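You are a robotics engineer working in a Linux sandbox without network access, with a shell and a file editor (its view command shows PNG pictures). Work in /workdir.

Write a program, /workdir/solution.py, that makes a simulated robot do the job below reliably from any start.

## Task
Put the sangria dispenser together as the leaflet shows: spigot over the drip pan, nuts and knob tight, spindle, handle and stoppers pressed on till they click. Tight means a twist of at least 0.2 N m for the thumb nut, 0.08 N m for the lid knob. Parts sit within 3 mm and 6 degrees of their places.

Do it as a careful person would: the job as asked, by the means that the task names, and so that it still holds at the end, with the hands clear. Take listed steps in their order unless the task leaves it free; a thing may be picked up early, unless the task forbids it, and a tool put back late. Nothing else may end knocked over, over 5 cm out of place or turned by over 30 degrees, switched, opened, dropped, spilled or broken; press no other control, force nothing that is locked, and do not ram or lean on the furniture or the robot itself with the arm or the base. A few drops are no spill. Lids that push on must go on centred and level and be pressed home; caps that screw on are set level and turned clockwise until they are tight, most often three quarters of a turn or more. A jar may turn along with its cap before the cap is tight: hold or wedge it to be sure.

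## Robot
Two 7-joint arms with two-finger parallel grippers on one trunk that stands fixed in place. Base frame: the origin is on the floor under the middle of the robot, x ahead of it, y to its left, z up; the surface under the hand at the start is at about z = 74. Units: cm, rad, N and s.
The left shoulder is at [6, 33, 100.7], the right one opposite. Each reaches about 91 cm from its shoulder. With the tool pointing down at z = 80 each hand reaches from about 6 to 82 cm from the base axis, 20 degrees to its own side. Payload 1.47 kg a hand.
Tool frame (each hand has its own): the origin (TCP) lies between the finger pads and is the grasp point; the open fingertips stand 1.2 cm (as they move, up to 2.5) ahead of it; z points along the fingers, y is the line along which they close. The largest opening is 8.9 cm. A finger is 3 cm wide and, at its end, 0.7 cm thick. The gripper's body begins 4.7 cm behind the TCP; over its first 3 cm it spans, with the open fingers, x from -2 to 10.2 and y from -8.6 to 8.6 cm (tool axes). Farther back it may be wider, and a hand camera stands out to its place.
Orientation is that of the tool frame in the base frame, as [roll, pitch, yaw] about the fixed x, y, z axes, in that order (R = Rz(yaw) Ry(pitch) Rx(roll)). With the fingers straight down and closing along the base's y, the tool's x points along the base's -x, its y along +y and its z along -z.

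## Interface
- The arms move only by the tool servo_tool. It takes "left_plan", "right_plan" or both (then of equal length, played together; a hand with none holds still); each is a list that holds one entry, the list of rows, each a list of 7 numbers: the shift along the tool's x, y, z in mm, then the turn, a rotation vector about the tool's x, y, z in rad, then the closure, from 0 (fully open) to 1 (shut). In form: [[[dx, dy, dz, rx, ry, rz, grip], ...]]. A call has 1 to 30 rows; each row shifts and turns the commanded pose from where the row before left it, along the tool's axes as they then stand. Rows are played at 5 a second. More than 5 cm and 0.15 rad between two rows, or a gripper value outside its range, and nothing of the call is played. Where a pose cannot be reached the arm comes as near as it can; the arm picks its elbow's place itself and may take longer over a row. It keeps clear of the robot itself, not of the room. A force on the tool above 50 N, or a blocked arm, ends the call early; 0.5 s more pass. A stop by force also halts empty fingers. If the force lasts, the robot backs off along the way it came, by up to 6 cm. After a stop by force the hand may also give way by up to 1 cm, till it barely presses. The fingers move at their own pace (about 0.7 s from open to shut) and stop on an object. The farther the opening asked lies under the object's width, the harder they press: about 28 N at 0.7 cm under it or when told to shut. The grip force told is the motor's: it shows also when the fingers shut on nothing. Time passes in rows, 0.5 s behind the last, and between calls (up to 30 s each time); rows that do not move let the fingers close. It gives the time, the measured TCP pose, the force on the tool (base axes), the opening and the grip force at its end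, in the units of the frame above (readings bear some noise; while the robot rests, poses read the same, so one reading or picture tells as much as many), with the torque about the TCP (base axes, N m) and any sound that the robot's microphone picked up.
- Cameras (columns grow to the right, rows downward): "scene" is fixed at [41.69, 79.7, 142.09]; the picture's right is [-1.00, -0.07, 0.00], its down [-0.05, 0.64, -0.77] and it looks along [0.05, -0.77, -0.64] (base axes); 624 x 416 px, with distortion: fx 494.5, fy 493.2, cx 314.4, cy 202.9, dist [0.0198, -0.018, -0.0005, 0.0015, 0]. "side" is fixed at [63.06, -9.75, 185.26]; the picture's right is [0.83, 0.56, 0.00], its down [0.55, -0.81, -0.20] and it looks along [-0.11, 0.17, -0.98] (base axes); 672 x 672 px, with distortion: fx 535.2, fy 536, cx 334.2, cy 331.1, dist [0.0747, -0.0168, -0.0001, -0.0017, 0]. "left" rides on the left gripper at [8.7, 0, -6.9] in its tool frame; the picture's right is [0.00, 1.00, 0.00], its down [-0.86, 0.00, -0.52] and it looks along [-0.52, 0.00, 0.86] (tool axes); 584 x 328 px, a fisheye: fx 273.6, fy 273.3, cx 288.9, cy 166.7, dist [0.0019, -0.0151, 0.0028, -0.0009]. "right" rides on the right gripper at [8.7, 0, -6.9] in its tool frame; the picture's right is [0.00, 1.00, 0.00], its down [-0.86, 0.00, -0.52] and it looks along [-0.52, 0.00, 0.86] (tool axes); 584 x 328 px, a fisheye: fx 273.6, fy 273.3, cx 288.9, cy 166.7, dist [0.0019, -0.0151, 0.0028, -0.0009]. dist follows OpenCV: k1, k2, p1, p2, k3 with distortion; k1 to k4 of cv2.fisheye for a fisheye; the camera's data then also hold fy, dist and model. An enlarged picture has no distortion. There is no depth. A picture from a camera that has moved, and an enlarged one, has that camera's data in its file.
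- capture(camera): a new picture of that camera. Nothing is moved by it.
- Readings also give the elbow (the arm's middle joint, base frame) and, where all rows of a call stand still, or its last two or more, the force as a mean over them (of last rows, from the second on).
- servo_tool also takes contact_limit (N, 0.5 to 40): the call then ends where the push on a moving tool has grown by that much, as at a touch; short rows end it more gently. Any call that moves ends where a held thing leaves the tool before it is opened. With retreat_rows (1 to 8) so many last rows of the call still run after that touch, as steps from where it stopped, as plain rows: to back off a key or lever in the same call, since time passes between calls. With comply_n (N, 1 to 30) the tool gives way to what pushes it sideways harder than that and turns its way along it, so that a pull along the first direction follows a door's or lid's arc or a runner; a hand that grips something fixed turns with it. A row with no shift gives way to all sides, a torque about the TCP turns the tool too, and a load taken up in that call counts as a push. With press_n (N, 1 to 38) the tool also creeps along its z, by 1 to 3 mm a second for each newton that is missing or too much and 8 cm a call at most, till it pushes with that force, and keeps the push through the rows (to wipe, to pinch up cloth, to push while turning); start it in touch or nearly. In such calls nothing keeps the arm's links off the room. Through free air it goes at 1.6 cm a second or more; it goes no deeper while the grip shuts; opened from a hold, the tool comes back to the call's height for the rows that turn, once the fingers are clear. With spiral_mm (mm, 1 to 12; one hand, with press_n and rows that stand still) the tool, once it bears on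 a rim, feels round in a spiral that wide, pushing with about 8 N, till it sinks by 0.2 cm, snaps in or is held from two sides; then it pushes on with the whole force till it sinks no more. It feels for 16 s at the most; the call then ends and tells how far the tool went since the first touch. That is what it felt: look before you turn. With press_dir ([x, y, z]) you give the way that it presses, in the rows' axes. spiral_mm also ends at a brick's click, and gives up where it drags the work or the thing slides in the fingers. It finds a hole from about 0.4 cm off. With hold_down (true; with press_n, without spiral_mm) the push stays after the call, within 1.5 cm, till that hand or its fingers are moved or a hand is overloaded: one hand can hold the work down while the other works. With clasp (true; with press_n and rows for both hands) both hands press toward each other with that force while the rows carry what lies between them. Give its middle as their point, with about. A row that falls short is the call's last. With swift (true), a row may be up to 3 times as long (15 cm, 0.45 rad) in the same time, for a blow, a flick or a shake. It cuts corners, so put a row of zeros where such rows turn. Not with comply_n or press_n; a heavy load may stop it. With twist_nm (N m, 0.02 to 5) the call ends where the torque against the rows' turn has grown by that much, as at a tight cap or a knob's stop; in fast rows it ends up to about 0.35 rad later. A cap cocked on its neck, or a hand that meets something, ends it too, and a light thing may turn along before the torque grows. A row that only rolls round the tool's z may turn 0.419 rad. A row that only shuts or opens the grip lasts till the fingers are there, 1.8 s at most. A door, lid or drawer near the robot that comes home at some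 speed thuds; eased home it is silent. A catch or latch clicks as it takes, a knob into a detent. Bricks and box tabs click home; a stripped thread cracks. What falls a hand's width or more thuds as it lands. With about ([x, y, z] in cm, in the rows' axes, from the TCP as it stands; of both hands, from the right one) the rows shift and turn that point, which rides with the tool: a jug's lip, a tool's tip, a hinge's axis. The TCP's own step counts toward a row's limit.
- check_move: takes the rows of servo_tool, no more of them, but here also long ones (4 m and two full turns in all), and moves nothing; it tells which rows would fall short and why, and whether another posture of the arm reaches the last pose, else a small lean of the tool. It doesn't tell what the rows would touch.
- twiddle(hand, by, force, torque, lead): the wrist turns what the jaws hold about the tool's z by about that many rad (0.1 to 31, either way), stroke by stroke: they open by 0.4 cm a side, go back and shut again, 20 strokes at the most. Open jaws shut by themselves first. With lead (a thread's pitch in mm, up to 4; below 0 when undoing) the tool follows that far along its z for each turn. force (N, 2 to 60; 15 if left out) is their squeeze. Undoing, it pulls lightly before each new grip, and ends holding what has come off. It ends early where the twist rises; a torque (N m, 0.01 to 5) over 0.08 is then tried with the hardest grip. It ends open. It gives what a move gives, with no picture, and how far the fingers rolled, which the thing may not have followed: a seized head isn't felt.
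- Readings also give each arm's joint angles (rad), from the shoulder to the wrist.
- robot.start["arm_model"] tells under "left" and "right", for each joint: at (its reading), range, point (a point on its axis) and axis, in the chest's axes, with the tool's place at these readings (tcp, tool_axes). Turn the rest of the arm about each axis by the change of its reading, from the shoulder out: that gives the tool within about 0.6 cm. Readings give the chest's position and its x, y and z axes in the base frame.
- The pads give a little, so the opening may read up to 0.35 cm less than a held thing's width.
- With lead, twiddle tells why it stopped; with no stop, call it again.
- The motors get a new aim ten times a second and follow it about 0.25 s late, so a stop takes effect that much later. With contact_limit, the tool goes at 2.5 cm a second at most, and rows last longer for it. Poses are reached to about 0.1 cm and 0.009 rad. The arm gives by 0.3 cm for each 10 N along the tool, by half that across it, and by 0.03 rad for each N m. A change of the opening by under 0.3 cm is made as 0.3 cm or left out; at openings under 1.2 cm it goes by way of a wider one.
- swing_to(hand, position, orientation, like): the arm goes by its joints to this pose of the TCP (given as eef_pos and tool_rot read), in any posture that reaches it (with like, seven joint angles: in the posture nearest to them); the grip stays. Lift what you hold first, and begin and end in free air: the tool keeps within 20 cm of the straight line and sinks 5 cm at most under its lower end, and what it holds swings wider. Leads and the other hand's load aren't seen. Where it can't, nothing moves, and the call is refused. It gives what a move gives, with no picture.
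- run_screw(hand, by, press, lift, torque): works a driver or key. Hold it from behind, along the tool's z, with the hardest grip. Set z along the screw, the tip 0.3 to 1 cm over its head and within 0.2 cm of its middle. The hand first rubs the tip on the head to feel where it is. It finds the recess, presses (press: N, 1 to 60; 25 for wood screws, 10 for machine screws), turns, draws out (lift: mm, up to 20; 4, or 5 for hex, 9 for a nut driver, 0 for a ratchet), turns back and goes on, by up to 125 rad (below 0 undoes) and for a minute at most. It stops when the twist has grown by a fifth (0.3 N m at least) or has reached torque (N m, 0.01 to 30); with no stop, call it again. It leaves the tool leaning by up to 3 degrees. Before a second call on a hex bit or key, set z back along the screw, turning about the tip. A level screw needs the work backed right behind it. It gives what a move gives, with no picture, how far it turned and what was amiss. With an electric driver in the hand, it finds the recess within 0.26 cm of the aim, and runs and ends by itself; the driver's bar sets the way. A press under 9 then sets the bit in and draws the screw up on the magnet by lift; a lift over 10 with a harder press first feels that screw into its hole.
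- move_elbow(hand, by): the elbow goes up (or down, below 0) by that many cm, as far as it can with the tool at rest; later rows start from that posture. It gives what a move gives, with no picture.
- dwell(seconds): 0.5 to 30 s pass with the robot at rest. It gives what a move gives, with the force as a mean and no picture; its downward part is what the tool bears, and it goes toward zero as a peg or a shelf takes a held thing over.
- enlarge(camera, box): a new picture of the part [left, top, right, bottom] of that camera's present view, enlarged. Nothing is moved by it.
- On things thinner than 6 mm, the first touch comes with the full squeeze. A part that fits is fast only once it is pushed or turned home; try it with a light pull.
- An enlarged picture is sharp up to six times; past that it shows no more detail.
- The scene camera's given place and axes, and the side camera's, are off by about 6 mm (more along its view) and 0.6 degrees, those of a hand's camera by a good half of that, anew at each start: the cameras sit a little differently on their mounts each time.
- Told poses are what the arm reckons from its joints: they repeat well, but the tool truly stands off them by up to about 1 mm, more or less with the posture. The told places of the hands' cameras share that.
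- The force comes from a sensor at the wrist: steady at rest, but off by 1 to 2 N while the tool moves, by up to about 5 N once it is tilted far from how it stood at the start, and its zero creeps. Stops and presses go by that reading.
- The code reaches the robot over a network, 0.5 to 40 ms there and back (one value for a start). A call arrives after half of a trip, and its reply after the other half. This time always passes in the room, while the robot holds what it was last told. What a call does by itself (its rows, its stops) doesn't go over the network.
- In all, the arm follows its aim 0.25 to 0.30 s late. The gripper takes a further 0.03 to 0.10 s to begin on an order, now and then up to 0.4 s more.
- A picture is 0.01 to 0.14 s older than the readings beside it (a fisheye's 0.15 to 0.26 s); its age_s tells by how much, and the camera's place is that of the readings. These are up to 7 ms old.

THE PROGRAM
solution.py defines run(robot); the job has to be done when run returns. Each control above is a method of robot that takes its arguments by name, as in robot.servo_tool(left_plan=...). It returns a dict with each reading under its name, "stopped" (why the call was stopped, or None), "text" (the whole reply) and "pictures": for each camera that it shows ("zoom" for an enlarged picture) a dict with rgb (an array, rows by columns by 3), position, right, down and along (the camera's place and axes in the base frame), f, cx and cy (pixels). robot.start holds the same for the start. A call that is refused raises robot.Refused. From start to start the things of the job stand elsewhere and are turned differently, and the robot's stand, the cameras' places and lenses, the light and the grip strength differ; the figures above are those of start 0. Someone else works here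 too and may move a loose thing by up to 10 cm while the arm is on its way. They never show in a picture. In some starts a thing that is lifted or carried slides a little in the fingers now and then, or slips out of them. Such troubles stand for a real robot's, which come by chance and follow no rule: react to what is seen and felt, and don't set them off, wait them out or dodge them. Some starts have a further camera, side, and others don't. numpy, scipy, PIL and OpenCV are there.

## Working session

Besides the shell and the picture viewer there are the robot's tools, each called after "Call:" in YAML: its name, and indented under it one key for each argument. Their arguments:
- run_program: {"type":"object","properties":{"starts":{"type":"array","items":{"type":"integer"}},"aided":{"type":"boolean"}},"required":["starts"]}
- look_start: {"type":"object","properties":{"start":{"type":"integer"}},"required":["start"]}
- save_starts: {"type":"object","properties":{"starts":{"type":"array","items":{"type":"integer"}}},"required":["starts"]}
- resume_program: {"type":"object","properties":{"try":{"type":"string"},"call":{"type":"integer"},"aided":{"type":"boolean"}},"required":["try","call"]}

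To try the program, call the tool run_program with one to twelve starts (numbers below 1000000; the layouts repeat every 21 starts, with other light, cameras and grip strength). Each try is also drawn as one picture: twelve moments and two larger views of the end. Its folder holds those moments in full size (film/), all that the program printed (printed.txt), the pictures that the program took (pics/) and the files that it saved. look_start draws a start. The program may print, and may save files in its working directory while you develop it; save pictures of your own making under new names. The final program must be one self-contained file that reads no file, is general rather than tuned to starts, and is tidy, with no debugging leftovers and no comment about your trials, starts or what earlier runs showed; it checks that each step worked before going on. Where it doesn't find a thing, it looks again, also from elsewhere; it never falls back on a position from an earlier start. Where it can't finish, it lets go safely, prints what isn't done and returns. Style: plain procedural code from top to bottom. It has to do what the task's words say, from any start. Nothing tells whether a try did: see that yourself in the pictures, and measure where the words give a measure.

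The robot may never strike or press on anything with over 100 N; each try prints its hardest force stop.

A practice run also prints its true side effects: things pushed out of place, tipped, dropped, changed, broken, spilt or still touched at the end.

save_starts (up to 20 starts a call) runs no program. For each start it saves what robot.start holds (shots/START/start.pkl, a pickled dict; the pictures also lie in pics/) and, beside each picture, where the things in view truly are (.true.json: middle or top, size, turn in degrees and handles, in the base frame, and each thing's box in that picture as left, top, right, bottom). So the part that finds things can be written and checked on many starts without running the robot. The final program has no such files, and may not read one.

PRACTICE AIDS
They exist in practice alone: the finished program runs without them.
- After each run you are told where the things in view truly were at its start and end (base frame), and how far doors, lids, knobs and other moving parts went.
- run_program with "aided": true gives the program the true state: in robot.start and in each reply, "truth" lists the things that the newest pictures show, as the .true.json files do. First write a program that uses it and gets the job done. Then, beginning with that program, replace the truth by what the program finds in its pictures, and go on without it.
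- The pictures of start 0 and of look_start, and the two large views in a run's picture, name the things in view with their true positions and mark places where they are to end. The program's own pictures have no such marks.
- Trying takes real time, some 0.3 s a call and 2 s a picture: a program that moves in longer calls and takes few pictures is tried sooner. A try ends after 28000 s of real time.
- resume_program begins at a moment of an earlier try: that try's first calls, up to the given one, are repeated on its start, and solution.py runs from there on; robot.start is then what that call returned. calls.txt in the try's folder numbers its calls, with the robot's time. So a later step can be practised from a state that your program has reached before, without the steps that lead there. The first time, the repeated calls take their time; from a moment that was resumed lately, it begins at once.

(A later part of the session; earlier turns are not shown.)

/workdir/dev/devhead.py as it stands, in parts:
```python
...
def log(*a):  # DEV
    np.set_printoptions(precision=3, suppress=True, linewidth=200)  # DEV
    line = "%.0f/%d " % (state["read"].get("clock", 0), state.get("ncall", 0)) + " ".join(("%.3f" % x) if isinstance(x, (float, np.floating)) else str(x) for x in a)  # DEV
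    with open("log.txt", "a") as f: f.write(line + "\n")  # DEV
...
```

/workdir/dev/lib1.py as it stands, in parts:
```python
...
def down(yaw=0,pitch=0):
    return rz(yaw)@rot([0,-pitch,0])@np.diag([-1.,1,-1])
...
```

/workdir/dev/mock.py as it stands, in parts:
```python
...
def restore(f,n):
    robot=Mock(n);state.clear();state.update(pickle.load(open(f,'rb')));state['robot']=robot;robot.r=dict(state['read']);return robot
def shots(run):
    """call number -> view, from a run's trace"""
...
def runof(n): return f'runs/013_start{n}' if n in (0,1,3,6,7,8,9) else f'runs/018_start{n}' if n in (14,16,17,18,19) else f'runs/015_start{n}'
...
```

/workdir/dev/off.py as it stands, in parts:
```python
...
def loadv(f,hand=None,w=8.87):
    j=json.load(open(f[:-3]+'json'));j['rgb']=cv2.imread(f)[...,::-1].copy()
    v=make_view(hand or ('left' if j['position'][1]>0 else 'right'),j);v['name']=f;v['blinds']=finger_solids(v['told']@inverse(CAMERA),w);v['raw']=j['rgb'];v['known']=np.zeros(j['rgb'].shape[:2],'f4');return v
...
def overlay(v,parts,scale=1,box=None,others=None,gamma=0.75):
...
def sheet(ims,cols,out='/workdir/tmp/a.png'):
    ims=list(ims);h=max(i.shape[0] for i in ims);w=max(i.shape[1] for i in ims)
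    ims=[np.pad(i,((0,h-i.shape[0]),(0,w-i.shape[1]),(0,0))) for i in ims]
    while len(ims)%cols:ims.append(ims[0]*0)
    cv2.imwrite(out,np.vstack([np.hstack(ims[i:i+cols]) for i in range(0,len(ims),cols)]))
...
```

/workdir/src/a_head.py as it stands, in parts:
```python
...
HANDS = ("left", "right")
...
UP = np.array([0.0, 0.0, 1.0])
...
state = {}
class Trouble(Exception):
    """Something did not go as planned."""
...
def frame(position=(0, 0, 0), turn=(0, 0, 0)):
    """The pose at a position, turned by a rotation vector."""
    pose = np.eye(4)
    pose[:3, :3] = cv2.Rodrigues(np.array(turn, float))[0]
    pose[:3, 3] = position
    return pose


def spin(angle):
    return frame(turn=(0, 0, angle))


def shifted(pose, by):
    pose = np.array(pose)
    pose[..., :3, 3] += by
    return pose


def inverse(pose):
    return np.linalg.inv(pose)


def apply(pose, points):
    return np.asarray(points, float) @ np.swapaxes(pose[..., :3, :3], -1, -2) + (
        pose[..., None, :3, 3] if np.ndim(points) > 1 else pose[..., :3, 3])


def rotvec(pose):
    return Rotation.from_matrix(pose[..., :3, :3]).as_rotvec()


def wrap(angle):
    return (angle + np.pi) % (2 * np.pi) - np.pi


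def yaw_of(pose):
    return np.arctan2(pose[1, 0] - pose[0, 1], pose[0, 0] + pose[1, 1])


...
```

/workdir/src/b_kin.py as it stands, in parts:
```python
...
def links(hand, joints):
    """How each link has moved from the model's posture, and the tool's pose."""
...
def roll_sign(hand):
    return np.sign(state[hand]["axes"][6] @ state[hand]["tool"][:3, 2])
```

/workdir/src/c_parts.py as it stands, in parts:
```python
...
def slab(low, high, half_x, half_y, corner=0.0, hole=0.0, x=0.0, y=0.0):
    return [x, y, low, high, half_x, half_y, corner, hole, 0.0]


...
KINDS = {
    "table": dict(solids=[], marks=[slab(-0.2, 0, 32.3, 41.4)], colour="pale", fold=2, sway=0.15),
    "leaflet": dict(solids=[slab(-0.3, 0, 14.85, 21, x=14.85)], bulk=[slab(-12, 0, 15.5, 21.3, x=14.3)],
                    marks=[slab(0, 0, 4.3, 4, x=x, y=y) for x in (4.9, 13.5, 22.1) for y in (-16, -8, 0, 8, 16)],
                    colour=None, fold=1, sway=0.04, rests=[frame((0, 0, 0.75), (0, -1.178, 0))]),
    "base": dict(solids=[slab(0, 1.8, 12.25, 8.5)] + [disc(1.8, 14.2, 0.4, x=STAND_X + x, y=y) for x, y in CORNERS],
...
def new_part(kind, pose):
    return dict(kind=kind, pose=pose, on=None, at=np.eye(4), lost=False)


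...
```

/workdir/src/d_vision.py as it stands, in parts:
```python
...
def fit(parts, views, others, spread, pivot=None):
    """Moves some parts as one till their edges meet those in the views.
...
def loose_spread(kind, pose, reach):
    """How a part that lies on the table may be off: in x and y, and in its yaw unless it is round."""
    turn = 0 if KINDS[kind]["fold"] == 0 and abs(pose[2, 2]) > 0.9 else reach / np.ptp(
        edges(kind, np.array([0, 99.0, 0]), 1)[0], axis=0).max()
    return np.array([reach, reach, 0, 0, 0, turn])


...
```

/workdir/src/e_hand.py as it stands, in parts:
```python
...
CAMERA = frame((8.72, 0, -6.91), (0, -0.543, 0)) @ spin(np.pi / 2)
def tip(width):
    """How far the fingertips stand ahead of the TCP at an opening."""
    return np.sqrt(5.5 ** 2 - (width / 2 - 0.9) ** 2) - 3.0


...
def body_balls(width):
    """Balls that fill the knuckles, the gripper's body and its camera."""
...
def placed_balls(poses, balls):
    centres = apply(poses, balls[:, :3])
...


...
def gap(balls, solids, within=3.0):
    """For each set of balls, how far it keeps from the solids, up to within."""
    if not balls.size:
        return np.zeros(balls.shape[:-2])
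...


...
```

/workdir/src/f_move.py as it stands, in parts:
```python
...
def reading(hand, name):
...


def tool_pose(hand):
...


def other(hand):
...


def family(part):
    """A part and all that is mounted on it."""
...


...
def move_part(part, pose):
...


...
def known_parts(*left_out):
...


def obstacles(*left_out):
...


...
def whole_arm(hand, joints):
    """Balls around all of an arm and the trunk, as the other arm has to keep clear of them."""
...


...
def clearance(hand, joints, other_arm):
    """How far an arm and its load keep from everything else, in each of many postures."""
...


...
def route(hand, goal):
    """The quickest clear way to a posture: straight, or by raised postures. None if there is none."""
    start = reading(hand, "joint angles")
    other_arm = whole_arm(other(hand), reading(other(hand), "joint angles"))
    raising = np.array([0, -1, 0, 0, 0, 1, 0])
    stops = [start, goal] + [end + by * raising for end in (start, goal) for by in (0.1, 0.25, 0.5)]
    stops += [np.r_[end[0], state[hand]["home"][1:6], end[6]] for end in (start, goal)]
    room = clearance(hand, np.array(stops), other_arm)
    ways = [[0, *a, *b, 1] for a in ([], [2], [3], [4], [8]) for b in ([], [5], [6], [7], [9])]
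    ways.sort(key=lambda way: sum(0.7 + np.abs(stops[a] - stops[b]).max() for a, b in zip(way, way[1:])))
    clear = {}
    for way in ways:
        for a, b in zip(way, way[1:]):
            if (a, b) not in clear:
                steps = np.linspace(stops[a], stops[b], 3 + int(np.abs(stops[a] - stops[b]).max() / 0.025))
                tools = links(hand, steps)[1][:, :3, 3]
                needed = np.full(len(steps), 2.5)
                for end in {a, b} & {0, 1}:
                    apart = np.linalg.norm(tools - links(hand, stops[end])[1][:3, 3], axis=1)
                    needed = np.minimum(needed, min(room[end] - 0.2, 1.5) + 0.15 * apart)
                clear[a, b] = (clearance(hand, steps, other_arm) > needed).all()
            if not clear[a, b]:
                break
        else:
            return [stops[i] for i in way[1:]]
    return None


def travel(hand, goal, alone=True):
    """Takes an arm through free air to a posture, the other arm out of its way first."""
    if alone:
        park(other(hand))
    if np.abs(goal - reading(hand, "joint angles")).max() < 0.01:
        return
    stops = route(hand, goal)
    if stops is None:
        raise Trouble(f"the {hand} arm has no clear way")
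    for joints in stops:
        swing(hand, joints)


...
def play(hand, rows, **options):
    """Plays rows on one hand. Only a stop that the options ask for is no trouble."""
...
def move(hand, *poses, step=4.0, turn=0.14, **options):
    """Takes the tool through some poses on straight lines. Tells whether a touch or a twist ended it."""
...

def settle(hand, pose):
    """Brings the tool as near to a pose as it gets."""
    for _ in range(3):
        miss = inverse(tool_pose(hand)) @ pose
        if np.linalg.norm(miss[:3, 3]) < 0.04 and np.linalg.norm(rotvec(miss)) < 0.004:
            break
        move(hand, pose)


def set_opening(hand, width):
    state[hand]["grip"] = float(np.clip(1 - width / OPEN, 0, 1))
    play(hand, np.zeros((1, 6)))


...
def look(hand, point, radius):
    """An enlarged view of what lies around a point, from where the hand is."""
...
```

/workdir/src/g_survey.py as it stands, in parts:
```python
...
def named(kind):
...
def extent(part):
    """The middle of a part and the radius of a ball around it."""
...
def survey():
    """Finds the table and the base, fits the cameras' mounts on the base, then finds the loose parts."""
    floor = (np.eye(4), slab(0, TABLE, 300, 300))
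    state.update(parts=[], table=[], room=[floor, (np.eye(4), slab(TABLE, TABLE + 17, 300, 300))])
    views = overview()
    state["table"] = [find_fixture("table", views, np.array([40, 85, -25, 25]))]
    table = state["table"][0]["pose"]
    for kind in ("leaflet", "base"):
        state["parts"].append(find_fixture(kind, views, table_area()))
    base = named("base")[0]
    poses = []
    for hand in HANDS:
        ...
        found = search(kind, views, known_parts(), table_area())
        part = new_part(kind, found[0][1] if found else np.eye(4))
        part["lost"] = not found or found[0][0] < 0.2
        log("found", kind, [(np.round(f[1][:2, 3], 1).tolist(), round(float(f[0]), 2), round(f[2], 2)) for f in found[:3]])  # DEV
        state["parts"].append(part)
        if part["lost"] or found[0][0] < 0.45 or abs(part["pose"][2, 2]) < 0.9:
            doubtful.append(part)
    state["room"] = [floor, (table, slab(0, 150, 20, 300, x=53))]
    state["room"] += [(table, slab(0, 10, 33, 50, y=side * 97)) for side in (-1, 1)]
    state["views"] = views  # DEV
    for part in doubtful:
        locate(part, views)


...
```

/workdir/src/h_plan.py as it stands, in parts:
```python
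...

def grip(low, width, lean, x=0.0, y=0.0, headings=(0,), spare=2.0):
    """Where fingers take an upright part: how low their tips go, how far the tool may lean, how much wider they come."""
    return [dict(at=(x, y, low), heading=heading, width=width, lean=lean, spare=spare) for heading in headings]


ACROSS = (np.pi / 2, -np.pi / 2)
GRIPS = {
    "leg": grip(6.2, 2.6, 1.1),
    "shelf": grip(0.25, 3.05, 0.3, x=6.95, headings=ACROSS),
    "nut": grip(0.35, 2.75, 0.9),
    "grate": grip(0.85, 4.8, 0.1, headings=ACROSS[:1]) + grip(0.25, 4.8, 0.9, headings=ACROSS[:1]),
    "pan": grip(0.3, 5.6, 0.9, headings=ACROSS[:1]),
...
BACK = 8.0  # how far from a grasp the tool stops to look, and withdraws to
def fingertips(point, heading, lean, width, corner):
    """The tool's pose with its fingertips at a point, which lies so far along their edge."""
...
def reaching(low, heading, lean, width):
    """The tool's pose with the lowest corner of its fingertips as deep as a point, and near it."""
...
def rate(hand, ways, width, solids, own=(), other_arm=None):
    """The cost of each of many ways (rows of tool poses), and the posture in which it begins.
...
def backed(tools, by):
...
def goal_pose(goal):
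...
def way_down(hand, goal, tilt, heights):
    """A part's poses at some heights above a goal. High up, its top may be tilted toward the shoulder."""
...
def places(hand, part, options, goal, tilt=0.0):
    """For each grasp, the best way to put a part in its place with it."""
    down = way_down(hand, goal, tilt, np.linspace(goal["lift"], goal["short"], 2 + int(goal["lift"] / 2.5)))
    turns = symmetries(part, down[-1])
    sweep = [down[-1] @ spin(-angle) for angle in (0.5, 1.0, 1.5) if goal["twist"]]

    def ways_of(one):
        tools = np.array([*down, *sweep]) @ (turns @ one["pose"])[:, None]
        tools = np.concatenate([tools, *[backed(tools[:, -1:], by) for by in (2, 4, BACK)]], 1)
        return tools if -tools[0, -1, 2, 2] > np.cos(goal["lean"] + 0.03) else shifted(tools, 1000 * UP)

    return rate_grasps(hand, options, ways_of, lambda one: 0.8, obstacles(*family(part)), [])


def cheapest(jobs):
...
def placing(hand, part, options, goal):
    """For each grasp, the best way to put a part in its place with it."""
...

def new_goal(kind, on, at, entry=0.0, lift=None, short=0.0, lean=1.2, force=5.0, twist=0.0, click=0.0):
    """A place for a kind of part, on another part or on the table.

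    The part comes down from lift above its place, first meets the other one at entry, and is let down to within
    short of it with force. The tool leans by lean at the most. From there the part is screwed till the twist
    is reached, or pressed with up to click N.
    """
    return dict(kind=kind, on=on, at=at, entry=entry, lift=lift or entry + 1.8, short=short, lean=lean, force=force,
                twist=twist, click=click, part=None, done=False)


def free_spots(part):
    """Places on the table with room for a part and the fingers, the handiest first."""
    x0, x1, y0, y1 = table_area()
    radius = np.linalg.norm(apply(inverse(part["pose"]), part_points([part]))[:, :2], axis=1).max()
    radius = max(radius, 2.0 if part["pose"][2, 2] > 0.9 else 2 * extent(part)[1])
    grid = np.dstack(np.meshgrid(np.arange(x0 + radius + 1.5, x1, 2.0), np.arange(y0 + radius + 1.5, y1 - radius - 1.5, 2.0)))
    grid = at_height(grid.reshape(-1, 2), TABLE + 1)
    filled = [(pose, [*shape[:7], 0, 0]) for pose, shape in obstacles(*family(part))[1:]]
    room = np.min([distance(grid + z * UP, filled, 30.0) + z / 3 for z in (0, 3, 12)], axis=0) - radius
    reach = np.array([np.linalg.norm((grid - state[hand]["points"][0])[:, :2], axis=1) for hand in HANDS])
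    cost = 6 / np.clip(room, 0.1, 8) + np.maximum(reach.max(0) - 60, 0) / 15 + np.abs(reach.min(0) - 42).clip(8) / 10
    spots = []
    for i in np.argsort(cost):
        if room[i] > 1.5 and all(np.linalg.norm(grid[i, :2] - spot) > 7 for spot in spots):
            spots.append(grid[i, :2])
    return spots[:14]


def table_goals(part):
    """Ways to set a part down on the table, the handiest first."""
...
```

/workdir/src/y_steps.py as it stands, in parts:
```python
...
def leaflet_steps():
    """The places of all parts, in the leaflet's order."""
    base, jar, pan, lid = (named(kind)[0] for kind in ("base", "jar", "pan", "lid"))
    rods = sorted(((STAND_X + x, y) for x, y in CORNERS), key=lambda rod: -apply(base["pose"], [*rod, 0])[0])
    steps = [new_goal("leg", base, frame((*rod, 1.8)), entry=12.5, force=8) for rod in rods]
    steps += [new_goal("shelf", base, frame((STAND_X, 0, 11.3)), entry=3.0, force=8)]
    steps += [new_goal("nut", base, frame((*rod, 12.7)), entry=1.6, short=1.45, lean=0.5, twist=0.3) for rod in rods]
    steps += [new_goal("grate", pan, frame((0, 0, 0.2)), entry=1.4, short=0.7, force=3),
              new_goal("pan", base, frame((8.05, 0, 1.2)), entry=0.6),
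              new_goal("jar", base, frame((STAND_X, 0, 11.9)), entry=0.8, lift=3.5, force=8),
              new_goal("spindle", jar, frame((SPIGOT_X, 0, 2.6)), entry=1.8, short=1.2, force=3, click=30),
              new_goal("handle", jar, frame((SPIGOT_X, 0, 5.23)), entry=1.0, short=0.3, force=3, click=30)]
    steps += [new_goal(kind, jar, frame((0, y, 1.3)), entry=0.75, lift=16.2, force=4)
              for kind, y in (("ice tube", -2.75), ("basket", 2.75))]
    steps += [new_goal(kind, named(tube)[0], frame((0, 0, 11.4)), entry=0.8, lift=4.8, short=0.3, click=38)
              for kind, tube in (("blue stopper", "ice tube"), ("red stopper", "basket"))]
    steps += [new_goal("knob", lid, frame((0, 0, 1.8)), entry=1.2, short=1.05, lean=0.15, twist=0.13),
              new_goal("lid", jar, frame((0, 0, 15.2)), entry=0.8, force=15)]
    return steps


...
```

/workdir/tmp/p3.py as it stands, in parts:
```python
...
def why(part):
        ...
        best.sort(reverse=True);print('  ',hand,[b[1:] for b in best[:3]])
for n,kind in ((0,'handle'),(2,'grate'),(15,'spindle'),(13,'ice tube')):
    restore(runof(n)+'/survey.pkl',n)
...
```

View /workdir/tmp/a.png

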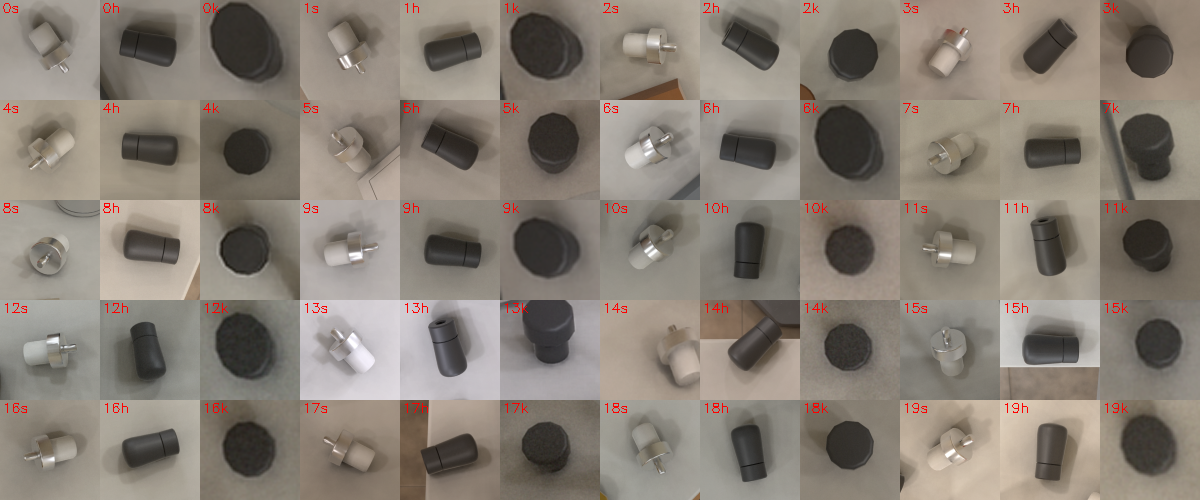

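```bash
cd /workdir && python - <<'EOF'
s=open('tmp/p3.py').read()
s=s[:s.index("for n,kind in")]+'''
for n,kind,d in ((2,'grate',0),(2,'grate',10),(2,'handle',0),(15,'spindle',0),(15,'spindle',10),(15,'handle',0),(17,'knob',0),(17,'grate',0),(5,'handle',0)):
    restore(runof(n)+'/survey.pkl',n)
    for p in state['parts']:p['at']=np.eye(4)
    named('base')[0]['pose'][0,3]-=d
    p=named(kind)[0];print(n,kind,d,p['pose'][:2,3],p['pose'][:2,2],round(yaw_of(p['pose']),2),'(lean, finger, floor, body, arm, room)');why(p)
'''
open('tmp/p3.py','w').write(s)
EOF
python tmp/p3.py | sed 's/np.float64//g'
```

```text
2 grate 0 [80.182  0.729] [0. 0.] -0.23 (lean, finger, floor, body, arm, room)
   left [(0.9, 0.93, 0.49, -4.14, -3.82, -1.0), (0.9, 0.93, 0.49, -4.14, -3.83, -1.0), (0.75, 0.9, 0.54, -2.13, -2.93, -1.0)]
   right [(0.9, 0.33, 0.49, -1.73, 2.36, 0.07), (0.9, 0.33, 0.49, -1.98, 2.36, 0.07), (nan, 0.72, 1.24, -1.05, -0.88, -1.0)]
2 grate 10 [80.182  0.729] [0. 0.] -0.23 (lean, finger, floor, body, arm, room)
   left [(0.9, 3.0, 0.49, -4.14, -3.82, -1.0), (0.9, 3.0, 0.49, -4.14, -3.83, -1.0), (0.75, 3.0, 0.54, 3.0, 3.0, -1.0)]
   right [(0.9, 3.0, 0.49, 3.0, 2.48, 0.07), (0.9, 3.0, 0.49, -1.98, 2.47, 0.07), (nan, 3.0, 1.24, 3.0, -0.88, -1.0)]
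2 handle 0 [ 53.379 -23.608] [-0.143 -0.988] -1.71 (lean, finger, floor, body, arm, room)
   left [(0.15, 1.89, 0.85, -1.19, 3.0, 0.06), (0.15, 1.89, 0.85, -1.51, 3.0, 0.06), (0.3, 0.36, 0.62, -1.59, 3.0, 0.46)]
   right [(0.3, 2.07, 0.62, -1.09, 3.0, 0.56), (0.15, 1.89, 0.85, -1.19, 3.0, 0.68), (0.3, 2.07, 0.62, -1.42, 3.0, 0.56)]
15 spindle 0 [74.047 -6.635] [-0.943  0.221] 2.91 (lean, finger, floor, body, arm, room)
   left [(1.05, -0.31, 0.32, -1.73, 3.0, 0.38), (0.9, -0.31, 0.34, -1.9, 2.83, 0.24), (0.9, -0.31, 0.34, -2.09, 2.83, 0.24)]
   right [(0.0, 0.96, 1.33, -1.13, 3.0, 0.26), (0.0, 0.96, 1.33, -1.2, 3.0, 0.25), (0.15, 0.17, 1.1, -1.63, 3.0, 0.63)]
15 spindle 10 [74.047 -6.635] [-0.943  0.221] 2.91 (lean, finger, floor, body, arm, room)
   left [(1.05, -0.31, 0.32, -1.73, 3.0, 0.38), (0.9, -0.31, 0.34, -1.9, 2.83, 0.24), (0.9, -0.31, 0.34, -2.09, 2.83, 0.24)]
   right [(0.0, 0.96, 1.33, -1.13, 3.0, 0.26), (0.0, 0.96, 1.33, -1.2, 3.0, 0.25), (0.15, 0.17, 1.1, -1.63, 3.0, 0.63)]
15 handle 0 [ 52.331 -52.971] [-0.998  0.037] 3.1 (lean, finger, floor, body, arm, room)
   left [(0.9, 2.13, 0.32, -0.81, 3.0, -1.0), (0.9, 2.13, 0.32, -1.85, 3.0, -1.0), (0.75, 2.13, 0.33, -0.76, 3.0, -1.0)]
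   right [(1.05, 2.52, 0.3, -0.27, 3.0, 0.1), (0.9, 2.46, 0.32, -0.3, 3.0, 0.22), (0.75, 2.39, 0.33, -0.32, 3.0, 0.38)]
17 knob 0 [77.371 31.901] [-0. -0.] -0.0 (lean, finger, floor, body, arm, room)
   left [(0.45, 1.13, 1.7, 0.72, 3.0, 0.12), (0.35, 1.13, 1.71, 0.29, 3.0, 0.19), (0.6, 1.19, 1.68, 0.09, 3.0, 0.54)]
   right [(0.9, 1.54, 1.64, -0.23, 3.0, -1.0), (0.9, 1.54, 1.64, -4.68, 3.0, -1.0), (0.9, 1.34, 1.64, -1.22, 3.0, -1.0)]
17 grate 0 [ 81.179 -38.196] [ 0. -0.] -0.5 (lean, finger, floor, body, arm, room)
   left [(0.75, 3.0, 0.54, 0.94, 1.18, -1.0), (0.75, 3.0, 0.54, -0.03, 1.17, -1.0), (0.75, -1.95, 0.54, -4.08, 3.0, -1.0)]
   right [(0.35, 1.37, 0.62, -0.91, 3.0, 0.03), (0.45, 0.43, 0.6, -1.68, 3.0, 0.21), (0.6, -0.84, 0.57, -2.7, 3.0, 0.33)]
5 handle 0 [ 67.158 -16.833] [ 0.996 -0.071] -0.07 (lean, finger, floor, body, arm, room)
   left [(0.9, -0.34, 0.32, -1.0, -0.74, 0.53), (0.75, -0.34, 0.33, -1.58, 0.32, 0.53), (0.75, -0.34, 0.33, -1.68, 0.31, 0.53)]
   right [(0.0, 2.3, 1.07, 0.07, 3.0, 0.88), (0.0, 2.3, 1.07, 0.04, 3.0, 0.23), (0.15, 2.14, 0.85, -0.04, 3.0, 0.31)]/workdir/tmp/p3.py:12: RuntimeWarning: invalid value encountered in arccos
  for i in range(len(ways)):best.append((min(f[i]-.08,fl[i]-.12,b[i]-.2,a[i],room[i]*5-.4),round(float(np.arccos(-ways[i,3,2,2])),2),*np.round([f[i],fl[i],b[i],a[i],room[i]],2).tolist()))
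```

```bash
cd /workdir && cat > tmp/v2.py <<'EOF'
exec(open('dev/mock.py').read())
def inhand(run,n,calls,kind,T0):
    restore(run+'/s1.pkl',n);sh=shots(run);ims=[]
    for cs in calls:
        vs=[loadv(*sh[c]) for c in cs];tool=vs[0]['told']@inverse(CAMERA)
        p=new_part(kind,tool@T0)
        for sp in ([0.0,0.1,0.8,0,0,0.0],[0.3,0.1,0.5,0.08,0.1,0.01],[0.3,0.1,0.5,0.08,0.1,0.01]):
            pose,q=fit([p],vs,[],sp,tool);d=inverse(tool)@pose@inverse(T0);p['pose']=pose
            print(cs,round(q,2),d[:3,3].round(2),rotvec(d),end=' | ')
        print();ims+=[overlay(v,[p],0.5) for v in vs]
    return ims
g=lambda k,w,i=0:inverse(reaching(np.array(GRIPS[k][i]['at']),GRIPS[k][i]['heading'],0,w))
ims=inhand('runs/019_start10',10,[[206,207],[220,221]],'shelf',g('shelf',3.05,0))
sheet(ims,4)
EOF
python tmp/v2.py
```

```text
[206, 207] 0.51 [0.   0.04 1.39] [-0. -0. -0.] | [206, 207] 0.89 [ 0.11 -0.14  0.66] [-0.056 -0.008 -0.007] | [206, 207] 0.89 [ 0.11 -0.14  0.66] [-0.057 -0.008 -0.007] | 
[220, 221] 0.35 [ 0.   -0.06  1.12] [-0.  0.  0.] | [220, 221] 0.92 [ 0.23 -0.01  0.43] [ 0.035 -0.078 -0.004] | [220, 221] 0.92 [ 0.23 -0.01  0.43] [ 0.035 -0.078 -0.004] | 
```

View /workdir/tmp/a.png

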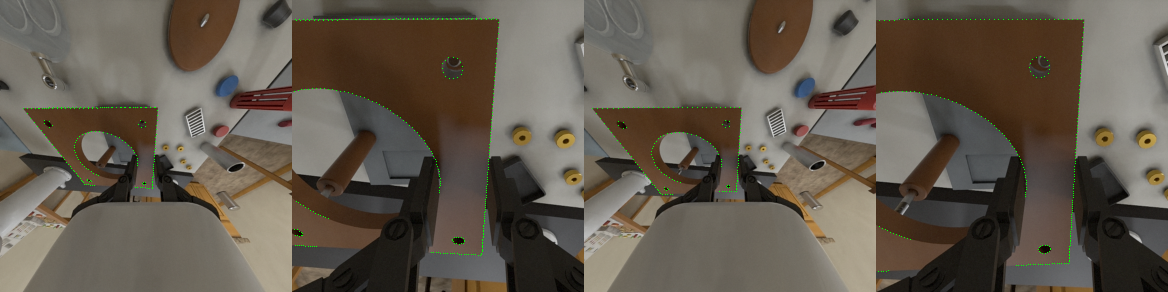

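```bash
cd /workdir && cat > src/i_skills.py <<'EOF'


# ---------------------------------------------------------------- taking and placing

SEEN = 0.3  # the share of a part's edges that a picture has to show


def look_at(hand, part):
    """Views that show as much of a part as the hand's camera can from where it is."""
    middle, radius = extent(part)
    sideways = radius * tool_pose(hand)[:3, 1]
    return [look(hand, middle + share * sideways, radius + 2) for share in ((0,) if radius < 8.5 else (-0.5, 0.5))]


def refit(part, views, spread, pivot=None, enough=SEEN):
    """Corrects the pose of a part and of what is on it, if some views show enough of it. Gives the share shown."""
    pose, quality = fit(family(part), views, known_parts(*family(part)), spread, pivot)
    log("refit", part["kind"], round(quality, 2), quality > enough, (pose - part["pose"])[:3, 3], rotvec(pose @ inverse(part["pose"])))  # DEV
    if quality > enough:
        move_part(part, pose)
    return quality


def grab(job):
    """Looks at a loose part once more and grips it."""
    hand, part = job["hand"], job["part"]
    set_opening(hand, job["width"] + job["spare"])
    travel(hand, job["joints"])
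    views = look_at(hand, part)
    part["lost"] = any(refit(member, views, loose_spread(member["kind"], member["pose"], 0.3)) < SEEN
                       for member in family(part))
    if part["lost"]:
        raise Trouble(f"the {part['kind']} is not where it was")
    top = family(part)[-1]
    tool = top["pose"] @ inverse(top["at"]) @ job["pose"]
    touched = move(hand, backed(tool, 5), backed(tool, job["depth"]), step=1, contact_limit=4)
    if not touched:
        centre(hand, backed(tool, job["depth"]), [0, 0, 2])
        touched = move(hand, shifted(tool_pose(hand), job["depth"] * tool[:3, 2]), step=0.3, contact_limit=4)
    if not touched:
        set_opening(hand, 0)
    log("take", part["kind"], hand, touched, reading(hand, "width"), job["width"], (inverse(tool) @ tool_pose(hand))[:3, 3])  # DEV
    if touched or abs(reading(hand, "width") + 0.05 - job["width"]) > 0.4:
        part["lost"] = True
        set_opening(hand, job["width"] + job["spare"])
        move(hand, backed(tool, BACK))
        raise Trouble(f"the fingers missed the {part['kind']}")
    pose = inverse(tool_pose(hand)) @ part["pose"]
    pose[1, 3] -= apply(pose, job["pose"][:3, 3])[1]
    state[hand]["held"] = dict(part=part, pose=pose, width=float(reading(hand, "width")), origin=part["pose"])


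def loosen(hand):
    """Opens the fingers a little from what they hold."""
    held, state[hand]["held"] = state[hand]["held"], None
    set_opening(hand, (held["width"] if held else reading(hand, "width")) + 0.9)


def let_go(hand):
    loosen(hand)
    move(hand, backed(tool_pose(hand), 2), backed(tool_pose(hand), BACK))


def aim(hand, goal):
    """Sees whether the held part has slid or turned in the fingers, and where the part that is to take it stands."""
    held, host, tool = state[hand]["held"], goal["on"], tool_pose(hand)
    views = look_at(hand, held["part"])
    jaws = frame(tool[:3, 3], (0, 0, np.arctan2(-tool[0, 1], tool[1, 1])))
    quality = refit(held["part"], views, [0, 0.1, 0.8, 0, 0, 0], jaws, 0.2)
    refit(held["part"], views, [0.3, 0.1, 0.5, 0.08, 0.1, 0.02], jaws, max(quality + 0.13, SEEN))
    held["pose"] = inverse(tool) @ held["part"]["pose"]
    if host:
        seat = goal_pose(goal)[:3, 3]
        views.append(look(hand, seat, 12))
        spread = [0.3, 0.3, 0, 0, 0, 0.02 * bool(KINDS[host["kind"]]["fold"])]
        if refit(host, views, spread, frame(seat)) < SEEN and not host["on"]:
            host["lost"] = True
            raise Trouble(f"the {host['kind']} is not where it was")


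def height_over(part, goal):
    return (part["pose"] - goal_pose(goal))[2, 3]


def push_down(hand, force):
    """The options of a call that pushes straight down."""
    return dict(press_n=force, press_dir=(-UP @ tool_pose(hand)[:3, :3]).tolist())


def sink(hand, part, goal):
    """Lets a held part straight down till it bears on something, slowly where that is to be expected."""
    heights = [height_over(part, goal)]
    while heights[-1] > goal["short"] - 0.5:
        near = min(abs(heights[-1] - goal["entry"]), abs(heights[-1] - goal["short"])) < 0.7
        heights.append(heights[-1] - (0.14 if near else 0.5))
    move(hand, *[shifted(tool_pose(hand), (height - heights[0]) * UP) for height in heights], contact_limit=goal["force"])
    log("sink", part["kind"], (part["pose"] - goal_pose(goal))[:3, 3], reading(hand, "wrist_force"))  # DEV


def lower(job):
    """Lets the held part down to its goal, feeling for the way in where it catches. Tells whether it got there."""
    hand, part, goal = job["hand"], job["part"], job["goal"]
    held = state[hand]["held"]["pose"]
    heights = np.linspace(goal["lift"], goal["entry"] + 0.6, 2 + int(2 * (goal["lift"] - goal["entry"])))
    tools = way_down(hand, goal, job["tilt"], heights) @ job["turn"] @ inverse(held)
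    seated = goal["short"] + np.clip(0.45 * (goal["entry"] - goal["short"]), 0.3, 0.8)
    probes = [0.17 * np.array([np.cos(angle), np.sin(angle), 0]) for angle in np.arange(5) * 0.8 * np.pi]
    move(hand, tools[0])
    if not move(hand, *tools[1:], contact_limit=goal["force"]):
        centre(hand, tools[-1], held[:3, 3])
        spirals = 2
        for _ in range(8):
            sink(hand, part, goal)
            if height_over(part, goal) < seated:
                return True
            if height_over(part, goal) < goal["entry"] - 1:
                continue
            if goal["force"] >= 5 and spirals:
                spirals -= 1
                play(hand, np.zeros((3, 6)), spiral_mm=4, **push_down(hand, 8))
            elif goal["force"] < 5 and probes:
                centre(hand, shifted(tools[-1], probes.pop()), held[:3, 3])
            else:
                break
    rise = max(goal["entry"] + 0.6 - height_over(part, goal), 0)
    move(hand, shifted(tool_pose(hand), rise * UP), *tools[heights > height_over(part, goal) + rise][::-3], tools[0], step=1)
    return False


def put(job):
    """Carries the held part to its goal and lets it down there."""
    hand, part, goal = job["hand"], job["part"], job["goal"]
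    travel(hand, job["above"])
    for _ in range(3):
        aim(hand, goal)
        if lower(job):
            return
    raise Trouble(f"the {part['kind']} does not go into its place")


def set_down(hand):
    """Puts what a hand holds back on the table: where it was, or on a free spot."""
    held = state[hand]["held"]
    part, option = held["part"], dict(pose=inverse(held["pose"]), width=held["width"])
    for goal in [new_goal(part["kind"], None, held["origin"], lift=3.0), *table_goals(part)]:
        job = cheapest(placing(hand, part, [option], goal))
        if job:
            put(dict(job, hand=hand, part=part, goal=goal))
            return let_go(hand)
    raise Trouble(f"there is no room to set the {part['kind']} down")


# ---------------------------------------------------------------- screwing and pressing

def free_roll(hand, part, way):
    """How far the upright tool can roll round a part, clockwise (1) or counterclockwise (-1)."""
    angles = np.arange(0.1, 5.8, 0.1)
    joints = reading(hand, "joint angles") + np.outer(way * roll_sign(hand) * angles, np.eye(7)[6])
    free = gap(placed_balls(links(hand, joints)[1], body_balls(reading(hand, "width"))), obstacles(*family(part))) > 0.1
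    return 0.1 * np.argmin(np.r_[free & (np.abs(joints[:, 6]) < 2.85), False])


def roll(hand, angle, pace, **options):
    """Rolls the upright tool, by pace a row at the most. Tells how far it went, and whether it was stopped."""
    tool, count = tool_pose(hand), int(abs(angle) / pace) + 1
    stopped = play(hand, [[0, 0, 0, 0, 0, angle / count]] * count, **options)["stopped"]
    return angle / 2 + wrap(yaw_of(inverse(tool) @ tool_pose(hand)) - angle / 2), bool(stopped)


def screw(hand, part, goal):
    """Screws the held part down, stroke by stroke, till a fresh stroke meets the twist at once."""
    seat = np.r_[part["pose"][:2, 3], goal_pose(goal)[2, 3] + GRIPS[part["kind"]][0]["at"][2] + 0.1]
    state[hand]["held"], width, turned = None, reading(hand, "width"), 0.0
    for _ in range(30):
        quick = goal["turns"] - turned
        stroke = min(free_roll(hand, part, 1), quick if quick > 1 else 6)
        went, stopped = roll(hand, stroke, 0.41 if quick > 1 else 0.12, twist_nm=goal["twist"], **push_down(hand, goal["force"]))
        turned += went
        log("stroke", went, stopped, turned, tool_pose(hand)[:3, 3] + [0, 0, -tip(width)] - seat, reading(hand, "wrist_force"), reading(hand, "torque"), reading(hand, "width"))  # DEV
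        if abs(reading(hand, "width") - width) > 0.4:
            break
        if stopped and went < 0.5:
            return
        seat[:2] = (seat[:2] + tool_pose(hand)[:2, 3]) / 2
        loosen(hand)
        roll(hand, -min(free_roll(hand, part, -1), 1.6 if stopped else 6), 0.41)
        centre(hand, frame(seat), [0, 0, tip(width)], np.zeros(3))
        set_opening(hand, 0)
    raise Trouble(f"the {part['kind']} does not get tight")


def touches(hand, points, edge, solids, other_arm=None):
    """Ways to set the shut fingertips on one of some points, best first. Leaning ones use their edge if asked to."""
    poses = np.array([fingertips(point, heading, lean, 0, -1.5 * edge * np.sign(lean)) for point in points
                      for heading in np.arange(16) * np.pi / 8 for lean in (0, 0.1, -0.1, 0.2, -0.2, 0.3, -0.3, 0.45, -0.45)])
    cost, joints = rate(hand, np.stack([shifted(poses, by * UP) for by in (4, 2, 0)], 1), 0, solids, other_arm=other_arm)
    cost += 2 * np.arccos(np.minimum(-poses[:, 2, 2], 1))
    return [dict(hand=hand, cost=cost[i], joints=joints[i], pose=poses[i]) for i in np.argsort(cost) if np.isfinite(cost[i])]


def top_of(part):
    return apply(part["pose"], [0, 0, KINDS[part["kind"]]["solids"][-1][3]])


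def plan_press(part):
    """How a hand is to press a part home and, for the spigot's parts, how the other one keeps the jar from tipping."""
    jar = part["on"] if part["on"]["kind"] == "jar" else None
    pairs = []
    for hand in HANDS:
        for press in touches(hand, [top_of(part)], part["kind"] != "spindle", obstacles(part))[:12:3]:
            if jar:
                rim = apply(jar["pose"], [(5.95 * np.cos(a), 5.95 * np.sin(a), 16.9) for a in np.linspace(1.9, 4.38, 5)])
                hold = cheapest(touches(other(hand), rim, False, obstacles(), whole_arm(hand, press["joints"])))
                press = hold and dict(press, hold=hold, cost=press["cost"] + 0.5 * hold["cost"])
            pairs.append(press)
    if not any(pairs):
        raise Trouble(f"the {part['kind']} is out of reach")
    return cheapest(pairs)


def descend(hand, depth, force):
    """Goes slowly down till the tool pushes with a force. Tells whether it does."""
    return move(hand, shifted(tool_pose(hand), -depth * UP), step=0.12, contact_limit=force)


def press_home(goal):
    """Presses a part with the shut fingertips till it clicks."""
    part = goal["part"]
    for hand in HANDS:
        set_opening(hand, 0)
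    press = plan_press(part)
    hand, hold = press["hand"], press.get("hold")
    if hold:
        travel(hold["hand"], hold["joints"])
    travel(hand, press["joints"], alone=not hold)
    try:
        if hold:
            move(hold["hand"], shifted(hold["pose"], 0.5 * UP))
            descend(hold["hand"], 2.5, 3)
            play(hold["hand"], np.zeros((8, 6)), hold_down=True, **push_down(hold["hand"], 15))
        pose = shifted(press["pose"], (goal["entry"] + 0.3) * UP)
        move(hand, pose)
        for share in (0.6, 0.8, 1):
            centre(hand, pose, [0, 0, tip(0)])
            descend(hand, goal["entry"] + 2.2, share * goal["click"])
            log("press", part["kind"], (tool_pose(hand) - press["pose"])[:3, 3], reading(hand, "wrist_force"), state["heard"], goal["heard"])  # DEV
            move(hand, pose)
            if state["heard"] > goal["heard"]:
                return
    finally:
        for one in filter(None, (press, hold)):
            move(one["hand"], shifted(one["pose"], 4 * UP))
    raise Trouble(f"the {part['kind']} does not click")
EOF
python - <<'EOF'
import re
def sub(f,a,b):
    s=open(f).read();assert a in s,(f,a);open(f,'w').write(s.replace(a,b))
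f='/workdir/src/f_move.py';s=open(f).read()
i=s.index('def settle');j=s.index('def set_opening')
s=s[:i]+'''def centre(hand, pose, point, target=None):
    """Shifts the tool, without turning it, till a point of its frame is where a pose has it."""
    for _ in range(3):
        miss = apply(pose, point if target is None else target) - apply(tool_pose(hand), point)
        if np.linalg.norm(miss * [1, 1, 0.5]) < 0.05:
            break
        move(hand, shifted(tool_pose(hand), miss))


'''+s[j:]
i=s.index('    clear = {}\n');j=s.index('def travel')
s=s[:i]+'''    margins = {}

    def margin(a, b):
        """The share of the wanted clearance that a swing keeps. Near its ends less is wanted."""
        if (a, b) not in margins:
            steps = np.linspace(stops[a], stops[b], 3 + int(np.abs(stops[a] - stops[b]).max() / 0.025))
            tools = links(hand, steps)[1][:, :3, 3]
            wanted, allowed = np.full(len(steps), 2.5), np.zeros(len(steps))
            for end in {a, b} & {0, 1}:
                apart = np.linalg.norm(tools - links(hand, stops[end])[1][:3, 3], axis=1)
                wanted = np.minimum(wanted, np.clip(room[end] - 0.2, 0.05, 1.5) + 0.15 * apart)
                allowed = np.minimum(allowed, room[end] - 0.3 + 0.15 * apart)
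            margins[a, b] = ((clearance(hand, steps, other_arm) - allowed) / wanted).min()
        return margins[a, b]

    for share in (1, 0.6, 0.3):
        for way in ways:
            if all(margin(a, b) > share for a, b in zip(way, way[1:])):
                return [stops[i] for i in way[1:]]
    return None


'''+s[j:]
open(f,'w').write(s)
sub('/workdir/src/g_survey.py','''    state["room"] += [(table, slab(0, 10, 33, 50, y=side * 97)) for side in (-1, 1)]
''','''    state["room"] += [(table, slab(0, high, 33, 50, y=side * far)) for side in (-1, 1) for high, far in ((3.5, 97), (10, 103))]
''')
f='/workdir/src/h_plan.py'
sub(f,'''def grip(low, width, lean, x=0.0, y=0.0, headings=(0,), spare=2.0):
    """Where fingers take an upright part: how low their tips go, how far the tool may lean, how much wider they come."""
    return [dict(at=(x, y, low), heading=heading, width=width, lean=lean, spare=spare) for heading in headings]''',
'''def grip(low, width, lean, x=0.0, y=0.0, headings=(0,), spare=2.0):
    """Where fingers take an upright part: how low their tips go, how far the tool may lean, how much wider they come."""
    return [dict(at=(x, y, low), heading=heading, width=width, lean=lean, spare=spare, depth=1.4) for heading in headings]''')
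sub(f,'''GRIPS = {
''','''GRIPS = {
    "base": grip(1.35, 1.3, 0.2, x=11.6, headings=ACROSS),
''')
sub(f,'''def new_goal(kind, on, at, entry=0.0, lift=None, short=0.0, lean=1.2, force=5.0, twist=0.0, click=0.0):''','''def new_goal(kind, on, at, entry=0.0, lift=None, short=0.0, lean=1.2, force=5.0, twist=0.0, turns=0.0, click=0.0):''')
sub(f,'twist=twist, click=click, part=None','twist=twist, turns=turns, click=click, part=None')
sub(f,'lift=lift or entry + 1.8','lift=lift or entry + 2.3')
sub(f,'''obstacles(*family(part))[1:]]
    room =''','''obstacles(*family(part))[1:] + state["reserved"]]
    room =''')
sub(f,"down[-1] @ spin(-angle) for angle in (0.5, 1.0, 1.5)","down[-1] @ spin(-angle) for angle in (0.5, 1.0, 1.5, 2.0)")
sub('/workdir/src/g_survey.py','state.update(parts=[], table=[],','state.update(parts=[], table=[], reserved=[],')
f='/workdir/src/y_steps.py'
sub(f,'entry=12.5, force=8)','entry=12.5, force=6)')
sub(f,'entry=3.0, force=8)','entry=3.0, force=6)')
sub(f,'entry=1.6, short=1.45, lean=0.5, twist=0.3)','entry=1.6, short=0.8, lean=0, twist=0.3, turns=36)')
sub(f,'lift=3.5, force=8)','lift=3.5, force=6)')
sub(f,'entry=1.2, short=1.05, lean=0.15, twist=0.13)','entry=1.2, short=0.6, lean=0, force=10, twist=0.13)')
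sub(f,'entry=0.8, lift=4.8, short=0.3, click=38)','entry=0.8, lift=4.8, short=0.2, click=38)')
sub(f,'entry=1.8, short=1.2, force=3','entry=1.8, short=0.8, force=3')
EOF
sed -n '/^def move_neighbour/,$p' src/y_steps.py | head -5
```

```text
def move_neighbour(points, then):
    """A way to move aside a loose part near some points without which then finds a plan, or None."""
    parts = [part for part in known_parts() if part["on"] is None and part["kind"] in LOOSE]
    for part in sorted(parts, key=lambda part: cdist(part_points([part]), points).min())[:6]:
        pose = part["pose"]
```

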